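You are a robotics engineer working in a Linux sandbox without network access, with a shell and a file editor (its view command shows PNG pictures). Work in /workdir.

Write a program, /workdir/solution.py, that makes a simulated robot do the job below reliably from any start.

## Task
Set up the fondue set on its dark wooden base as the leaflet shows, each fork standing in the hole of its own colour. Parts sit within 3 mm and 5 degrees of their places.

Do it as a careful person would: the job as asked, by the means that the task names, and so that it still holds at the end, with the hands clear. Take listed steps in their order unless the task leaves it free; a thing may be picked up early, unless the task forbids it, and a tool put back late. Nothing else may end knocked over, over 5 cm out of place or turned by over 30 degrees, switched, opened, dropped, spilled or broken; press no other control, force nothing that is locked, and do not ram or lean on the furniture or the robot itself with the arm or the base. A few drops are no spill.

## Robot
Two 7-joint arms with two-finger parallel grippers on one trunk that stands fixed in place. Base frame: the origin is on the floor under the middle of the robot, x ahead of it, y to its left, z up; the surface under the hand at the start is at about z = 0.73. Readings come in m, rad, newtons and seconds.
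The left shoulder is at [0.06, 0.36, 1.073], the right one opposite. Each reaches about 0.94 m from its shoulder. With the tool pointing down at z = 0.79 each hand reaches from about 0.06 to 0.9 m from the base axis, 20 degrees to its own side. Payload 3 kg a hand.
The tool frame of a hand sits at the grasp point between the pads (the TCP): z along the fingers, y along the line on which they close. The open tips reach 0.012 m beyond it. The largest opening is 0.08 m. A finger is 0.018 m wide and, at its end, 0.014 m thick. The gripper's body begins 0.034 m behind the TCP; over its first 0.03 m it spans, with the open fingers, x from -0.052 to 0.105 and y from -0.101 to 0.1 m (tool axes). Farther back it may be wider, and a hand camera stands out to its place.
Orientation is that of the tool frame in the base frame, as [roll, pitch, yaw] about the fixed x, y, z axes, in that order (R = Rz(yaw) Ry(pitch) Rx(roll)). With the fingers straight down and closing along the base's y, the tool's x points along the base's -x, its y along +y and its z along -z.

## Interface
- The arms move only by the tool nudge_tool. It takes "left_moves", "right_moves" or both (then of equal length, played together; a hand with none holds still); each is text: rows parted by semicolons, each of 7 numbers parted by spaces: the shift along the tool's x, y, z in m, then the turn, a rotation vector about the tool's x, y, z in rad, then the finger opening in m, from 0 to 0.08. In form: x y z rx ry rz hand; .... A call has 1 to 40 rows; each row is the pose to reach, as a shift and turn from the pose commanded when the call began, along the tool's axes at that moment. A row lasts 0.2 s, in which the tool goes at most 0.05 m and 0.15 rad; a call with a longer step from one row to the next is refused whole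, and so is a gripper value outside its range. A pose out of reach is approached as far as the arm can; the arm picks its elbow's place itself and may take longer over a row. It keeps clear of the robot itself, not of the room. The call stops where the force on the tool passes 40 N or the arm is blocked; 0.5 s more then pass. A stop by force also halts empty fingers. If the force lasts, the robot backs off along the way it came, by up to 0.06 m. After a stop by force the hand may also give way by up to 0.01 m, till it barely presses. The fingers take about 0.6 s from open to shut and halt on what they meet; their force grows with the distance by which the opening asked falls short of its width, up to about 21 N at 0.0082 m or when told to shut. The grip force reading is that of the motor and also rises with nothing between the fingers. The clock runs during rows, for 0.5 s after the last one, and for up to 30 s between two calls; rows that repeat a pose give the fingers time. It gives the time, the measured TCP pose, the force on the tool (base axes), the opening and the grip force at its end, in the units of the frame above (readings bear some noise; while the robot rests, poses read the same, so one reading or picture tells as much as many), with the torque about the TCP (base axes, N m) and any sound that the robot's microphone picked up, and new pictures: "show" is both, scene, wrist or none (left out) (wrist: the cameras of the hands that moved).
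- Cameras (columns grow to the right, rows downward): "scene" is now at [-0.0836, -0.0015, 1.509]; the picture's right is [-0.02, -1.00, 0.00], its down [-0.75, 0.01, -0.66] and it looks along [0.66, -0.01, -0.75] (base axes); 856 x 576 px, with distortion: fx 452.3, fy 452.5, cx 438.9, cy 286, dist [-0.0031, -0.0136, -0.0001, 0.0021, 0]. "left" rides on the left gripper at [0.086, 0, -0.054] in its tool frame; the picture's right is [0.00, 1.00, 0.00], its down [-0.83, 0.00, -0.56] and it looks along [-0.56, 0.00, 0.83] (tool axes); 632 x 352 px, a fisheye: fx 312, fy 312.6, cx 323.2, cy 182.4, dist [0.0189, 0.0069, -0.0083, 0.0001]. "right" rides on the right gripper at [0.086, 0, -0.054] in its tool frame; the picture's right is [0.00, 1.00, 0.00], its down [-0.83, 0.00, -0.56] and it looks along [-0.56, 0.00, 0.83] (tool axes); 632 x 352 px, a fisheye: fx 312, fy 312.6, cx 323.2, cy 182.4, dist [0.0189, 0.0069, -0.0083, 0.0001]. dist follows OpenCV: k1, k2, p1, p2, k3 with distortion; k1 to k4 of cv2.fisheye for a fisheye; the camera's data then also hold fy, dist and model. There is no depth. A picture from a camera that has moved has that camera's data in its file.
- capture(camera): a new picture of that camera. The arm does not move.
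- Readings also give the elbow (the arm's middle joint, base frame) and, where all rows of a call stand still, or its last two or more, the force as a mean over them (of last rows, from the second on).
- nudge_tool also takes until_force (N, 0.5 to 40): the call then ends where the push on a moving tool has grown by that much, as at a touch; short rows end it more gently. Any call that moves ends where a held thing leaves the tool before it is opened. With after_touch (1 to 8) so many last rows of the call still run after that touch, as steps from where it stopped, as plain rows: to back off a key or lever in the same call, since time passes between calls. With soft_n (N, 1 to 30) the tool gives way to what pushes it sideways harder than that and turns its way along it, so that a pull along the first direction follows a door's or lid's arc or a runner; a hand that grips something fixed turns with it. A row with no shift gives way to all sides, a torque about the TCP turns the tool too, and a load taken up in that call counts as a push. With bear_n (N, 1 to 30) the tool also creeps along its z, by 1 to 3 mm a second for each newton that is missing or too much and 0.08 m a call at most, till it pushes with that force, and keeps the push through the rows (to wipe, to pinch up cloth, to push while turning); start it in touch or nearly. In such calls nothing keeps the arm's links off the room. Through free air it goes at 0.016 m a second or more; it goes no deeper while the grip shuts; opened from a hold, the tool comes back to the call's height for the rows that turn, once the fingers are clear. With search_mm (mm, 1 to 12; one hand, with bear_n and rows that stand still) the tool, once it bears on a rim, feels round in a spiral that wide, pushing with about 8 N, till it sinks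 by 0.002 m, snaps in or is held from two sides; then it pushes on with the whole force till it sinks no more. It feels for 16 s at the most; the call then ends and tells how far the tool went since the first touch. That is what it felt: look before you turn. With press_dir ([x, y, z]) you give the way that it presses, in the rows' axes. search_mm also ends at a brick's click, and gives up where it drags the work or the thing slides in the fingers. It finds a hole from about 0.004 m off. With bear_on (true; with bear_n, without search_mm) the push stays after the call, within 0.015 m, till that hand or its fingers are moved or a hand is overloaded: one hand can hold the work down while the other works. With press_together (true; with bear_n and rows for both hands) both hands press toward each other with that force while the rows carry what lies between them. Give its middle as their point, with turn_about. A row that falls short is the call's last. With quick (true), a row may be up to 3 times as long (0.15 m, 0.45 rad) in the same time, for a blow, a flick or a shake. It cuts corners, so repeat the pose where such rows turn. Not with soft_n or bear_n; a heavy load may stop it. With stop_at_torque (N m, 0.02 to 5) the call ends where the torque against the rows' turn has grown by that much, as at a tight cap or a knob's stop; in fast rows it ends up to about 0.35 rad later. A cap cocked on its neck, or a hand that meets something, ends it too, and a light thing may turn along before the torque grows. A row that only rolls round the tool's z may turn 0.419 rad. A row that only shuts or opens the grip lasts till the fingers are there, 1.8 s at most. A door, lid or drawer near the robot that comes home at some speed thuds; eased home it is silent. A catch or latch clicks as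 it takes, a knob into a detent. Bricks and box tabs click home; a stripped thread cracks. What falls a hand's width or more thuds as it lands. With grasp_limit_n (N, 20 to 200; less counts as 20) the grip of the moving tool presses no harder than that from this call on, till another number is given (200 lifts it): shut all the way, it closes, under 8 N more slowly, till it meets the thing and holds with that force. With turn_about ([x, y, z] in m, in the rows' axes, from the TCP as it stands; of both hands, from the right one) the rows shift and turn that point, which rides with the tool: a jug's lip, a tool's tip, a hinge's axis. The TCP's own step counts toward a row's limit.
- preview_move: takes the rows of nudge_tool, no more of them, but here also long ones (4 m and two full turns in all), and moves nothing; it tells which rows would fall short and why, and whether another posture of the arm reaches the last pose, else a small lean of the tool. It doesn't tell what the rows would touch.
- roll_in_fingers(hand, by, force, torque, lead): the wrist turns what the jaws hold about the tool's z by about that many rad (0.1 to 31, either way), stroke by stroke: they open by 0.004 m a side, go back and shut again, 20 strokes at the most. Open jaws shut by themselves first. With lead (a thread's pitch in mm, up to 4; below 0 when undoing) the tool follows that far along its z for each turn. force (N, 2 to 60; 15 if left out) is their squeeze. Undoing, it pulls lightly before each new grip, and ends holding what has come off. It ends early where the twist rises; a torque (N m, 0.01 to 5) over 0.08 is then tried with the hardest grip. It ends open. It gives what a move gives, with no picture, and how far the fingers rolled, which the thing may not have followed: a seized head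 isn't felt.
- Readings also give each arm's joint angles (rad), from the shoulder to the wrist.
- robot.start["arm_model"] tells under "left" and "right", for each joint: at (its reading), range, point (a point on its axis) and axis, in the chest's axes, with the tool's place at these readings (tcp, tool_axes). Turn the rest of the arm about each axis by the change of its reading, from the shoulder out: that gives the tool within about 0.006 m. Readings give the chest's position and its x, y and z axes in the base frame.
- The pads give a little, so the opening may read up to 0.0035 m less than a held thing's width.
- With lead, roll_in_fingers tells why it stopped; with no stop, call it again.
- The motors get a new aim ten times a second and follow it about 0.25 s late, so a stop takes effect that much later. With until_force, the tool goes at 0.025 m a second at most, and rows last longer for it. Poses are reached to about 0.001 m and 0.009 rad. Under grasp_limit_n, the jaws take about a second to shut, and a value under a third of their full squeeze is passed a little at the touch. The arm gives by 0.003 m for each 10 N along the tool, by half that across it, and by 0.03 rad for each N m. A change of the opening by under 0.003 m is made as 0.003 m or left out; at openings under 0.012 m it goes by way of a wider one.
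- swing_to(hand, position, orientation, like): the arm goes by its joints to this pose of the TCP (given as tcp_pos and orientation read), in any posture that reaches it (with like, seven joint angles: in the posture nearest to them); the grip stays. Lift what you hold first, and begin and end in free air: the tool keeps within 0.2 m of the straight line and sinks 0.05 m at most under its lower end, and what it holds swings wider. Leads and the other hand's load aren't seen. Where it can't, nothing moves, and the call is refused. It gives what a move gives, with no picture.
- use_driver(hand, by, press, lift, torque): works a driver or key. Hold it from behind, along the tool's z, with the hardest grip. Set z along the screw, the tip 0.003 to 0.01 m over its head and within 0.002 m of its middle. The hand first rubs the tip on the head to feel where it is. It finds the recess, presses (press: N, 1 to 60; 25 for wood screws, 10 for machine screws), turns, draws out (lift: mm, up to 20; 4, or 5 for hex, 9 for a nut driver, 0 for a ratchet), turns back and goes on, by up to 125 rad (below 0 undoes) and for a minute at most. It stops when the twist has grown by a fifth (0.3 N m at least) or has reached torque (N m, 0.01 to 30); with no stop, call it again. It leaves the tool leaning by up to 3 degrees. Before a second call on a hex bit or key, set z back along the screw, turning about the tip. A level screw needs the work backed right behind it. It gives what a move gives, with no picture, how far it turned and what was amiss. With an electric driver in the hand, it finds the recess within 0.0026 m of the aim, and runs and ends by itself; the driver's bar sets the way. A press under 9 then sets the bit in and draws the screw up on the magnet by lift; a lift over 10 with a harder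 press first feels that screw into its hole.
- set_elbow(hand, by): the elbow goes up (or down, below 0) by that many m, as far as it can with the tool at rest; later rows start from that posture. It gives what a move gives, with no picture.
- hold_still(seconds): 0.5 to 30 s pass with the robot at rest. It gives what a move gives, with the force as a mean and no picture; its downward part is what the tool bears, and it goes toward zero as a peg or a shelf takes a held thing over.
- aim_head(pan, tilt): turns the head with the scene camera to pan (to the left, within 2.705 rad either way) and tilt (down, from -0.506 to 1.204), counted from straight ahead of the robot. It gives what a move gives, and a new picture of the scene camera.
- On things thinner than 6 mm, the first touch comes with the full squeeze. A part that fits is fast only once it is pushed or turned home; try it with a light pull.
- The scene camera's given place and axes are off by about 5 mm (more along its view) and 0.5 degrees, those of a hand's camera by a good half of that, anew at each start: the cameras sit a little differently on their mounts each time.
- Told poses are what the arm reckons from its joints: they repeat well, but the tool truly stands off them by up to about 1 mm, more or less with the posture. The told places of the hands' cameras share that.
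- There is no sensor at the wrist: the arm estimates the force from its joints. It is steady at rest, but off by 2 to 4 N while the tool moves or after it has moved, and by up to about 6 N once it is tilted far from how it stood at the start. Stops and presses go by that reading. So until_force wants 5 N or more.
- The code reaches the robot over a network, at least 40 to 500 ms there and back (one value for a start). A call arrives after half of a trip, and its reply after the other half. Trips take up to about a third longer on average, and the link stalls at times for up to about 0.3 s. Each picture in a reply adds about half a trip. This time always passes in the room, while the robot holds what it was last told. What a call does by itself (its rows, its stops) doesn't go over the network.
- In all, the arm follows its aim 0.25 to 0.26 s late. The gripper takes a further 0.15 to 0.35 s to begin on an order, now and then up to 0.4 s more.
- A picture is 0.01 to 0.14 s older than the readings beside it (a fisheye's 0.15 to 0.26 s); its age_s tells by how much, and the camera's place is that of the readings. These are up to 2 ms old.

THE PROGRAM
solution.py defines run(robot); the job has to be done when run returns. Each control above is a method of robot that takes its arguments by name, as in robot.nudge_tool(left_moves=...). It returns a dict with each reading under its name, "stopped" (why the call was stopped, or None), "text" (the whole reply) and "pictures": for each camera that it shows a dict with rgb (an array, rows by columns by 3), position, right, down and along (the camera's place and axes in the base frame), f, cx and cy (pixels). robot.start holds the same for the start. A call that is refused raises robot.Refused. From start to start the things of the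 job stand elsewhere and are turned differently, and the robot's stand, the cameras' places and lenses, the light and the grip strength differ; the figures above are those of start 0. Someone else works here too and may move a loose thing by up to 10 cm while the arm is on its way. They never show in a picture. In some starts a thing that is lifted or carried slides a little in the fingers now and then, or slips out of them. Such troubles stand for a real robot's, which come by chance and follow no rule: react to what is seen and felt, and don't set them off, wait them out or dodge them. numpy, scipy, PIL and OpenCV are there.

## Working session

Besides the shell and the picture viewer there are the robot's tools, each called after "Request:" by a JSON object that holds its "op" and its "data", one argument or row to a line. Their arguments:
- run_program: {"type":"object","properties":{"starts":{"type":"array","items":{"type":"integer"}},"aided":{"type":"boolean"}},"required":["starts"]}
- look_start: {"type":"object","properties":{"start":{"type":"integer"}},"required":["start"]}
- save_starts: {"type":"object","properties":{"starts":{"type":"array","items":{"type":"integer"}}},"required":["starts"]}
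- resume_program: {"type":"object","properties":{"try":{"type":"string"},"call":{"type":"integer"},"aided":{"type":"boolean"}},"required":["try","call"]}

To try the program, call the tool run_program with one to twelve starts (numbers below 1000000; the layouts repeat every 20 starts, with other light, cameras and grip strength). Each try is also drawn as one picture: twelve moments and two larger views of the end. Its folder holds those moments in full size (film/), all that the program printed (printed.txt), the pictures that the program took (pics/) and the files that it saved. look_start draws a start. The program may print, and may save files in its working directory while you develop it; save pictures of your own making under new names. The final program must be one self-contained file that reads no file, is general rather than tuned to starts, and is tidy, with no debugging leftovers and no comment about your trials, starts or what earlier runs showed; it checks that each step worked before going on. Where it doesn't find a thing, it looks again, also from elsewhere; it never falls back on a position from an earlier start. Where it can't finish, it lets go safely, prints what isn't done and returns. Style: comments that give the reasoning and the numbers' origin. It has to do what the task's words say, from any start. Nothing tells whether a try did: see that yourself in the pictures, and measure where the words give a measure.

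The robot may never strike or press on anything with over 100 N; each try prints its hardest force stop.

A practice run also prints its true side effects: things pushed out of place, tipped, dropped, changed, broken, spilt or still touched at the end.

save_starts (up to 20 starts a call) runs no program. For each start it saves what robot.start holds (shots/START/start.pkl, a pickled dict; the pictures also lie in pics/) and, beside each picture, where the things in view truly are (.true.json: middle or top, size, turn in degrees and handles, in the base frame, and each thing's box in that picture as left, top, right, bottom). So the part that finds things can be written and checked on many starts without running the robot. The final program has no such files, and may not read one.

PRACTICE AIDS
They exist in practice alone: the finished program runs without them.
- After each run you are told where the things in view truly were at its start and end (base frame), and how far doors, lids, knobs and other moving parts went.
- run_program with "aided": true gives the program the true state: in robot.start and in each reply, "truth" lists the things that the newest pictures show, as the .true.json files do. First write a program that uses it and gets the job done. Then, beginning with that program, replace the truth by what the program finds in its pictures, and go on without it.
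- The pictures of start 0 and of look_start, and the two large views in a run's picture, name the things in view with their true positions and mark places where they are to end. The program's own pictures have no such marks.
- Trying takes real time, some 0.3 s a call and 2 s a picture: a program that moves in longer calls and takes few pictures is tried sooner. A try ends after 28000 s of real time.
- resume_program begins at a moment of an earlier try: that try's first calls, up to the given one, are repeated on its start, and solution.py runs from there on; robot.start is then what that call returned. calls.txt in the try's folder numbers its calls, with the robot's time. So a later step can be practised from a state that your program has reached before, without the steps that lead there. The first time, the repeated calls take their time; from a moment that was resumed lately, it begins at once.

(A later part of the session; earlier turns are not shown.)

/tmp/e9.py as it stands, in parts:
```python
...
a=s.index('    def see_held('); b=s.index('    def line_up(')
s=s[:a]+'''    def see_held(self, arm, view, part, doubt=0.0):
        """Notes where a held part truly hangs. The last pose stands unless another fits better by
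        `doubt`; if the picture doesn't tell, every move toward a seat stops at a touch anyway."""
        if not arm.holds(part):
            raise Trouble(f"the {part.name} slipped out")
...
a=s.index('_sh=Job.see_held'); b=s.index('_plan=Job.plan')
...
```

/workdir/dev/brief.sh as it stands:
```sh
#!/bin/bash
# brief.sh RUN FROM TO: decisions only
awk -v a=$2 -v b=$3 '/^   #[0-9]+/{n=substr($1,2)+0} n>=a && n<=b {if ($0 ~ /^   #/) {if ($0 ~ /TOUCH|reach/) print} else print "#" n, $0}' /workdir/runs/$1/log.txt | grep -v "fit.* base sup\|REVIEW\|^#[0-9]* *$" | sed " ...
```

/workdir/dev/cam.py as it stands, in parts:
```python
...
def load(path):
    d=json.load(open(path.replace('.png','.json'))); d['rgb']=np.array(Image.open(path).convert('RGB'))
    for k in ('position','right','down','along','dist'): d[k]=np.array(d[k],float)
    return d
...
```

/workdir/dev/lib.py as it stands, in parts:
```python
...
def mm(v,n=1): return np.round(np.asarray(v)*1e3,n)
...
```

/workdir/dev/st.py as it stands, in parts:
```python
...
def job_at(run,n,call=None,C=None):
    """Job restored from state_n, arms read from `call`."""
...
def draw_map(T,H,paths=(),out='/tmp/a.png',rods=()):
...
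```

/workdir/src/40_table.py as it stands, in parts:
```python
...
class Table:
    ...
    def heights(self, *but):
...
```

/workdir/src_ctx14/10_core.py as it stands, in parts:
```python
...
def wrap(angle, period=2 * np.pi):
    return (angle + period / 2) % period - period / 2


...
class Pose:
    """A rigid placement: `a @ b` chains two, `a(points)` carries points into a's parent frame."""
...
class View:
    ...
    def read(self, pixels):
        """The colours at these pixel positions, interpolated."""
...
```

```bash
cd /workdir; dev/brief.sh 032_start332 138 149 160; dev/brief.sh 032_start333 230 241 160; ls runs/032_start332 runs/032_start333 | grep state | tr '\n' ' '; cat > /tmp/t1.py <<'E'
exec(open('/workdir/dev/st.py').read())
ims=[]
for run,n,c in (('032_start332',149,141),('032_start333',241,233)):
    job,C=job_at(run,n); T=job.table; f=[p for p in T.parts if p.fallen][0]; P=T.base@f.pose
    print(mm(P.p),mm(P(f.height*Z)),'base frame',mm(f.pose.p),mm(f.pose(f.height*Z)),'leaflet',mm(T.leaflet.p))
    side='left' if 'left_moves' in C[c][1] else 'right'
    H=T.heights(); H.heights=np.maximum(H.heights,H.clutter.heights)
    ims.append(draw_map(T,H,paths=[[C[c-1][2][side+'_tcp_pos'],C[c][2][side+'_tcp_pos']]],rods=[[P.p,P(f.height*Z)]],out=None))
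cv2.imwrite('/tmp/a.png',np.vstack(ims))
E
python /tmp/t1.py
```

```text
#140 fit[128] sup 0.90 view 1.00 p [524. 176.9 804.6] tilt 0.2 yaw 89.8 kept tcp [ 0. -0.7 174.9] marks 0.98/52 |  [-1.2 0.1 0.6] tilt 0.0 yaw 90.0
#140 INSERT fork
 #141 t499 R rows 24 {pic} -> p [ 512.6 -101. 986. ] F [-1.2 1. 0. ] w 0.0 TOUCH e1/0
#143 fit[129] sup 0.18 view 1.00 p [ 489.7 -100.8 751. ] tilt 0.1 yaw 90.0 loose marks 0.23/32 NOSHOW |  [ 7.9 63.1 103. ] tilt 90.0 yaw -7.0
#143 find True 4s
#143 fit[130] sup 0.75 view 1.00 p [493.1 -68.1 744.8] tilt 90.0 yaw -6.9 FOUND marks 1.00/32 |  [-0.5 -0.4 -0.3] tilt 90.0 yaw -7.0
#143 fork: stopped in row 14 (right hand): the held thing left the tool; the commanded pose is now the measured one
#143 CHECK_BOARD 
#147 fit[132] sup 0.99 view 0.73 p [ 725. -178.8 749.5] tilt 0.3 yaw 89.8 marks 0.98/38 |  [-1.6 -1.5 0.5] tilt 0.0 yaw 90.0
#147 CARRY fork
#147 CONFIRM fork
#148 fit[133] sup 0.71 view 0.90 p [494. -68.9 745. ] tilt 89.3 yaw -5.3 loose marks 0.68/32 |  [ 3. -1.5 1.2] tilt 90.0 yaw -7.0
#149 fit[134] sup 0.59 view 1.00 p [493. -66.8 744. ] tilt 89.7 yaw -5.8 LOCATE True first 0.72 dihedral 44 marks 0.76/32 |  [ 1.1 0.7 -0.4] tilt 90.0 yaw -7.0
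#149 plan left score -1.00 lean 90 grip [ 0. 0. 175.] target [-127. 0. 10.]
#149 plan left score -1.00 lean 90 grip [ 0. 0. 175.] target [-127. 0. 10.]
#149 plan left score -1.00 lean 90 grip [ 0. 0. 175.] target [-127. 0. 10.]
#149 plan left score -1.00 lean 90 grip [ 0. 0. 175.] target [-127. 0. 10.]
#149 TAKE_APART fork
#149 plan left score -1.00 lean 90 grip [ 0. 0. 175.] target [227. 152. 0.]
#149 fork: no grip on the had room and reach
#149 CHECK_BOARD 
#232 fit[182] sup 0.96 view 1.00 p [524.5 135.1 804.7] tilt 0.1 yaw 90.2 held tcp [ 0.2 -0.2 174. ] marks 1.00/52 |  [-0.6 -0.8 0.7] tilt 0.0 yaw 90.0
#232 INSERT fork
 #233 t818 L rows 12 {pic} -> p [728.2 76.8 986.9] F [ 1.7 0.5 -0.6] w 0.0 TOUCH e79/-19
#235 fit[184] sup 0.11 view 0.71 p [723.6 70. 749.2] tilt 1.7 yaw 90.2 marks 0.10/32 NOSHOW |  [ -4.2 244.4 0.1] tilt 0.0 yaw 90.0
#235 find True 3s
#235 fit[185] sup 0.91 view 1.00 p [924.7 260.9 735.7] tilt 90.1 yaw 20.1 FOUND marks 1.00/32 |  [-1. -0.2 -0.4] tilt 90.0 yaw -160.0
#235 fork: stopped in row 11 (left hand): the held thing left the tool; the commanded pose is now the measured one
#235 CHECK_BOARD 
#238 fit[187] sup 0.95 view 0.73 p [ 679.1 -177.4 750. ] tilt 0.5 yaw 90.2 marks 0.93/38 |  [ 1.2 -1.5 1. ] tilt 0.0 yaw 90.0
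#238 fit[189] sup 0.92 view 0.63 p [ 728.2 -178.1 750.2] tilt 0.1 yaw 90.1 marks 0.83/30 |  [ 1. -1.1 1.2] tilt 0.0 yaw 90.0
#238 fit[191] sup 0.89 view 0.73 p [ 629.4 -178. 750.4] tilt 0.7 yaw 90.2 marks 0.98/38 |  [ 1.2 -1. 1.4] tilt 0.0 yaw 91.0
#238 CARRY fork
#238 CONFIRM fork
#240 fit[192] sup 0.62 view 1.00 p [923.7 261.2 736.3] tilt 90.5 yaw 22.8 loose marks 0.58/32 |  [ 2.3 1.8 -0.5] tilt 90.0 yaw -160.0
#241 fit[193] sup 0.57 view 1.00 p [921.7 263. 739.1] tilt 98.3 yaw 29.6 LOCATE True first 0.65 dihedral 1 marks 0.66/32 |  [ 9.4 9.1 -11. ] tilt 90.0 yaw -160.
#241 plan left score -1.00 lean 97 grip [ 0. -0. 175.] target [127. -50. 10.]
#241 plan left score -1.00 lean 97 grip [ 0. -0. 175.] target [127. -50. 10.]
#241 plan left score -1.00 lean 97 grip [ 0. -0. 175.] target [127. -50. 10.]
#241 plan left score -1.00 lean 97 grip [ 0. -0. 175.] target [127. -50. 10.]
#241 TAKE_APART fork
#241 plan left score -1.00 lean 97 grip [ 0. -0. 175.] target [185. 152. 0.]
#241 fork: no grip on the had room and reach
#241 CHECK_BOARD 
state_015.pkl state_033.pkl state_045.pkl state_059.pkl state_070.pkl state_083.pkl state_095.pkl state_109.pkl state_123.pkl state_136.pkl state_147.pkl state_153.pkl state_159.pkl state_166.pkl state_172.pkl state_179.pkl state_185.pkl state_014.pkl state_034.pkl state_046.pkl state_060.pkl state_073.pkl state_084.pkl state_095.pkl state_107.pkl state_121.pkl state_136.pkl state_148.pkl state_159.pkl state_175.pkl state_186.pkl state_200.pkl state_227.pkl state_238.pkl state_244.pkl state_251.pkl state_259.pkl state_266.pkl state_274.pkl state_281.pkl Traceback (most recent call last):
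  File "/tmp/t1.py", line 4, in <module>
    job,C=job_at(run,n); T=job.table; f=[p for p in T.parts if p.fallen][0]; P=T.base@f.pose
          ~~~~~~^^^^^^^
  File "<string>", line 6, in job_at
FileNotFoundError: [Errno 2] No such file or directory: '/workdir/runs/032_start332/state_149.pkl'
```

```bash
cd /workdir && sed -i "s/('032_start332',149,141),('032_start333',241,233)/('032_start332',153,141),('032_start333',238,233)/" /tmp/t1.py && python /tmp/t1.py
```

```text
[493.1 -66.3 743.4] [ 473.3 -259.3  744.6] base frame [-16.  184.1   4.4] [-209.1  203.2    5.5] leaflet [-229.3  328.2   -5.7]
[927.7 260.6 736.7] [994.1  78.3 736.6] base frame [ 310.8 -249.6   -3.7] [ 128.3 -315.6   -3.8] leaflet [-197.1  329.6   -5.5]
```

View /tmp/a.png

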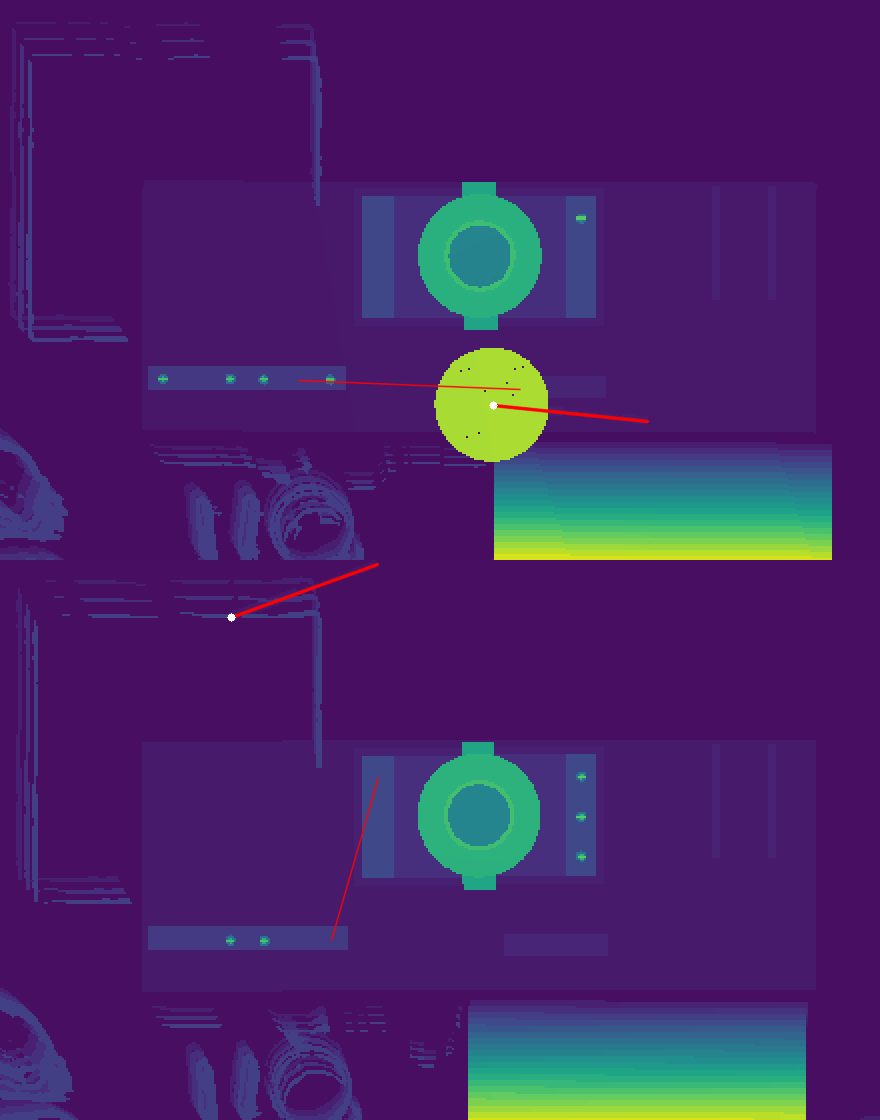

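```bash
cd /workdir && cat > /tmp/t3.py <<'E'
exec(open('/workdir/dev/lib.py').read())
for d in sorted(glob.glob('/workdir/runs/0[23][1-9]_*')):
    S=sorted(glob.glob(d+'/state_*'))
    if not S or int(d[14:17])<25: continue
    s=pickle.load(open(S[0],'rb')); L=Pose(*s['leaflet']); print(d[14:17]+d[-4:],mm(L.p-[-.2,.327,-.009],0).astype(int),'%.0f'%np.degrees(wrap(L.yaw-np.pi)),end=' | ')
E
python /tmp/t3.py; echo; cat dev/sim.py | head -70
```

```text
025t204 [-2  4  0] 1 | 025t213 [ 2 -8  0] -0 | 025t214 [ 2 -8  0] -0 | 025t217 [-1 -6  0] -0 | 025t218 [1 1 0] 0 | 026t211 [1 1 4] -0 | 026t218 [0 2 1] -0 | 026t220 [0 1 2] -0 | 026t221 [3 2 3] -1 | 026t222 [-13   4   3] -0 | 026t223 [-62   1   0] 0 | 026t225 [2 2 3] -0 | 026t226 [-1 -1  3] 0 | 026t227 [-1  1  1] 0 | 026t228 [-1  1  1] 0 | 026t229 [1 0 3] -0 | 026t230 [1 3 2] -0 | 027t230 [1 3 3] -0 | 027t232 [-27   3   3] -1 | 027t235 [0 0 2] -0 | 027t236 [2 1 5] -0 | 027t239 [2 1 4] -0 | 027t240 [2 2 3] -0 | 027t241 [0 1 3] -0 | 027t242 [-15   2   0] 0 | 027t243 [-64   4   1] 0 | 027t244 [ 0 -9 -1] 0 | 027t245 [0 2 1] -0 | 027t246 [-2  1 -1] 0 | 028t244 [ 0 -9 -1] 0 | 029t244 [ 0 -9 -1] 0 | 031t301 [1 1 2] -0 | 031t305 [0 2 0] -0 | 031t310 [0 3 2] -0 | 031t317 [0 0 2] -0 | 032t332 [-29   1   3] -0 | 032t333 [3 3 4] -0 | 032t334 [1 0 4] -0 | 032t335 [-1  2  1] 0 | 032t336 [4 6 4] -1 | 032t337 [0 1 4] -0 | 032t338 [-1  1  3] -0 | 032t339 [0 2 3] -0 | 032t344 [ 0 -8  1] 0 | 032t347 [1 0 3] -0 | 032t348 [0 3 2] -0 | 032t350 [3 3 5] -1 | 
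# My own rough rigid-body model of the scene (sizes from src/30_kit.py), to get likely resting poses.
import sys; args=sys.argv[1:]; __name__='x'
exec(open('/workdir/dev/t_plan.py').read()); exec(open('/workdir/dev/st.py').read().split('\n',1)[1])
import mujoco
def _v(a): return ' '.join('%.6f'%x for x in np.ravel(a))
def _q(R): return np.roll(Rotation.from_matrix(R).as_quat(),1)
def gbox(lo,hi,ex=''): lo,hi=np.array(lo),np.array(hi); return f'<geom type="box" pos="{_v((lo+hi)/2)}" size="{_v((hi-lo)/2)}" {ex}/>'
def geoms(s):
    out=[gbox(*b) for b in s.boxes]
    if isinstance(s,Fork):
        return f'<geom type="cylinder" size=".0052 .044" pos="0 0 .044" density="1200"/><geom type="capsule" size=".002" fromto="0 0 .088 0 0 .165" density="7800"/>'+''.join(f'<geom type="capsule" size=".0012" fromto="{k*.003} 0 .175 {k*.003} 0 .193" density="7800"/><geom type="capsule" size=".0012" fromto="0 0 .165 {k*.003} 0 .175" density="7800"/>' for k in (1,-1))
    for r0,r1,z0,z1 in s.tubes:
        if r0==0: out.append(f'<geom type="cylinder" size="{r1} {(z1-z0)/2}" pos="0 0 {(z0+z1)/2}"/>')
        else:
            for a in np.arange(24)*np.pi/12: out.append(f'<geom type="box" size="{(r1-r0)/2} {r1*np.tan(np.pi/24)} {(z1-z0)/2}" pos="{_v((r0+r1)/2*heading(a)+(z0+z1)/2*Z)}" euler="0 0 {a}"/>')
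    return ''.join(out)
def body(s,pose,ex=''): return f'<body pos="{_v(pose.p)}" quat="{_v(_q(pose.R))}">{ex}{geoms(s)}</body>'
def scene(T,part,pose,extra='',mu=.6):
    """world frame"""
    fixed=body(FIXTURES,T.base)+body(LEAFLET,T.base@T.leaflet)+''.join(body(p,T.base@p.pose) for p in T.standing(part))
    m=mujoco.MjModel.from_xml_string(f'<mujoco><compiler angle="radian"/><option timestep=".001" cone="elliptic" integrator="implicitfast"/><default><geom condim="6" friction="{mu} .003 .0002" solref=".004 1"/></default><worldbody><geom type="plane" size="2 2 1" pos="0 0 .73"/>{body(part,pose,"<freejoint/>")}{fixed}{extra}</worldbody></mujoco>')
    return m,mujoco.MjData(m)
def pose_in(d): return Pose(d.qpos[:3].copy(),Rotation.from_quat(np.roll(d.qpos[3:7],-1)).as_matrix())
def settle(m,d,t=4):
    for i in range(int(t/.1)):
        mujoco.mj_step(m,d,100)
        if i>8 and np.abs(d.qvel).max()<.003: break
    return pose_in(d)
def fall(rng,kind='fork',n=None):
    n=int(rng.integers(20)) if n is None else n; job=job_of(n); T=job.table
    k=8+int(rng.integers(6)) if kind=='fork' else 2+int(rng.integers(3)) if kind=='leg' else dict(cup=0,crown=1,ring=5,pot=6,collar=7)[kind]
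    for p in job.steps[:k]: p.pose=p.seat
    f=job.steps[k]; pl=job.plan(f)
    if pl.score<=0: return fall(rng,kind)
    arm=pl.arm; old=arm.pose; ih=pl.tool.inv()@pl.source; f.pose=None; up=(f.sink+.03)*Z; arm.pose=pl.tool.shifted(up); arm.width=.008
    P=[r@ih for r in [arm.pose]+plan_route(arm,T.heights(),pl.target.shifted(up)@ih.inv(),ih(f.skin)-.015*arm.pose.R[2])]; arm.pose=old; arm.width=.08
    i=rng.integers(len(P)-1); pose=P[i].toward(P[i+1],rng.random()).shifted(-.015*Z); pose.R=rot(rng.normal(size=3)*.02)@pose.R
    m,d=scene(T,f,pose); d.qvel[:3]=(P[i+1].p-P[i].p)/.2; pose=settle(m,d)
    f.pose=T.base.inv()@pose; f.fallen=f.askew=f.located=isinstance(f,Rod)
    return n,k,job,f
def restore(n,k,p,R):
    job=job_of(n)
    for q in job.steps[:k]: q.pose=q.seat
    f=job.steps[k]; f.pose=Pose(p,R); f.fallen=f.askew=f.located=isinstance(f,Rod); f.dropped_at=f.pose; return job,f
def classify(job,f):
    T=job.table; pl=job.plan(f)
    kind='none' if pl.score<=0 else 'hand' if pl.to_hand_over else 'lay' if pl.sideways else 'direct'
    if kind=='none':
        near=sorted((q for q in T.of(Fork) if q is not f),key=lambda q:np.linalg.norm(q.pose.p-f.pose.p))[:3]
        if job.plan(f,near).score>.3: kind='room'
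    return kind,pl
if 'run' in args:
  rng=np.random.default_rng(int(args[0])); count={}; all_=[]
  for trial in range(int(args[1])):
    n,k,job,f=fall(rng,args[2]); T=job.table; t0=time.time(); kind,pl=classify(job,f)
    count[kind]=count.get(kind,0)+1
    if kind=='none': print(trial,n,k,kind,'%.2f'%pl.score,mm(f.pose.p,0),mm(f.pose(f.height*Z),0),'tilt %.0f'%(np.degrees(f.pose.tilt)),'%.0fs'%(time.time()-t0),flush=True)
    all_.append((n,k,kind,f.pose.p,f.pose.R))
  print(count); pickle.dump(all_,open('/workdir/dev/fall_%s_%s.pkl'%(args[2],args[0]),'wb'))
```

```bash
cd /workdir; ls; wc -l src/*.py; cat dev/opts.py; cat dev/build.sh
```

```text
__pycache__
dev
pics
runs
shots
solution.py
src
src_ctx10
src_ctx11
src_ctx12
src_ctx13
src_ctx14
src_ctx5
src_ctx6
src_ctx8
src_ctx9
start0
tools_truth.py
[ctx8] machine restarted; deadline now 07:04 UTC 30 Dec
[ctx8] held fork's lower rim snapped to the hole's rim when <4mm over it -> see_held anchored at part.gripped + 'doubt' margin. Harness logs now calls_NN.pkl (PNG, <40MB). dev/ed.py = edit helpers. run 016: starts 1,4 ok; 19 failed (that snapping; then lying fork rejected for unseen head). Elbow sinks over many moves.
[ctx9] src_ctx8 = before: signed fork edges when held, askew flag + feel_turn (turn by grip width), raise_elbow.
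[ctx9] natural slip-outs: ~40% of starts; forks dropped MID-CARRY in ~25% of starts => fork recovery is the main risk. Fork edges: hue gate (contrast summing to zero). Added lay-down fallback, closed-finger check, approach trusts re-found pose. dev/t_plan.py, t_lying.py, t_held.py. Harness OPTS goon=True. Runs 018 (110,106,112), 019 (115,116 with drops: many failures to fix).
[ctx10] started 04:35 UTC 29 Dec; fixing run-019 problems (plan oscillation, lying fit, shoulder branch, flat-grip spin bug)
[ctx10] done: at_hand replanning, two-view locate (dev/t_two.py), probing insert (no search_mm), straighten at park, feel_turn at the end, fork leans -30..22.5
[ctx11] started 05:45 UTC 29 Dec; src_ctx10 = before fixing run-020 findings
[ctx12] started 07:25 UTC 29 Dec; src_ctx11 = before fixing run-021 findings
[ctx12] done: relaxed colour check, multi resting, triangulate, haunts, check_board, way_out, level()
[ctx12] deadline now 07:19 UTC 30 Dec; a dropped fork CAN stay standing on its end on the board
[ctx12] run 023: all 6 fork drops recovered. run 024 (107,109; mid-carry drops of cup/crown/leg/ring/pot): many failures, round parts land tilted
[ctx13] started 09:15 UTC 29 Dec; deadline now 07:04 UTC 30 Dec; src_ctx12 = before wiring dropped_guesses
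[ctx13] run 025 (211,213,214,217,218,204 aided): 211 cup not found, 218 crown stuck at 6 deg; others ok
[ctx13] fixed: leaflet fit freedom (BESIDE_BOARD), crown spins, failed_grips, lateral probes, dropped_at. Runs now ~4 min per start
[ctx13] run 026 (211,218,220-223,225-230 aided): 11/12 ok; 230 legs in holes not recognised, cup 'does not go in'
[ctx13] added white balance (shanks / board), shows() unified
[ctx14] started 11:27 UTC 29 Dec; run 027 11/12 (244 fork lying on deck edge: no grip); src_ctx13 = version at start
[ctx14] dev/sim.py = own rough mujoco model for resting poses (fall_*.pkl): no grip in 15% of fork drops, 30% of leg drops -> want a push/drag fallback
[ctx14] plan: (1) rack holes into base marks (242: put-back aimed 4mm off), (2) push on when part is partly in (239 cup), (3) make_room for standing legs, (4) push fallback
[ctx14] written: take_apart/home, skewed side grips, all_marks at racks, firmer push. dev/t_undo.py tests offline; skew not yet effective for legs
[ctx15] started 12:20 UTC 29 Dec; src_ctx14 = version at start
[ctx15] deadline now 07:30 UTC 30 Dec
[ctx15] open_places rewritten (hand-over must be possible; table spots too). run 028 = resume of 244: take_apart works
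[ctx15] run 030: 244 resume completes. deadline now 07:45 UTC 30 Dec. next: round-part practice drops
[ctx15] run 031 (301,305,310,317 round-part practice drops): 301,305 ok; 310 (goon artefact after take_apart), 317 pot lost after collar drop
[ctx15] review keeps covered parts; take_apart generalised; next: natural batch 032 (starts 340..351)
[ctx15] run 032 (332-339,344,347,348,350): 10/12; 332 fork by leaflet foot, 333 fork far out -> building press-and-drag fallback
   482 src/10_core.py
   307 src/20_space.py
   439 src/30_kit.py
   399 src/40_table.py
   240 src/50_moves.py
   617 src/60_job.py
  2484 total

OPTS=dict(cap=700)
#!/bin/bash
# build.sh [final] : concatenates src (+ harness unless final) into solution.py
cd /workdir; cat src/*.py > solution.py; [ "$1" = final ] || cat dev/opts.py dev/harness.py >> solution.py
python -m py_compile solution.py && wc -l solution.py
```

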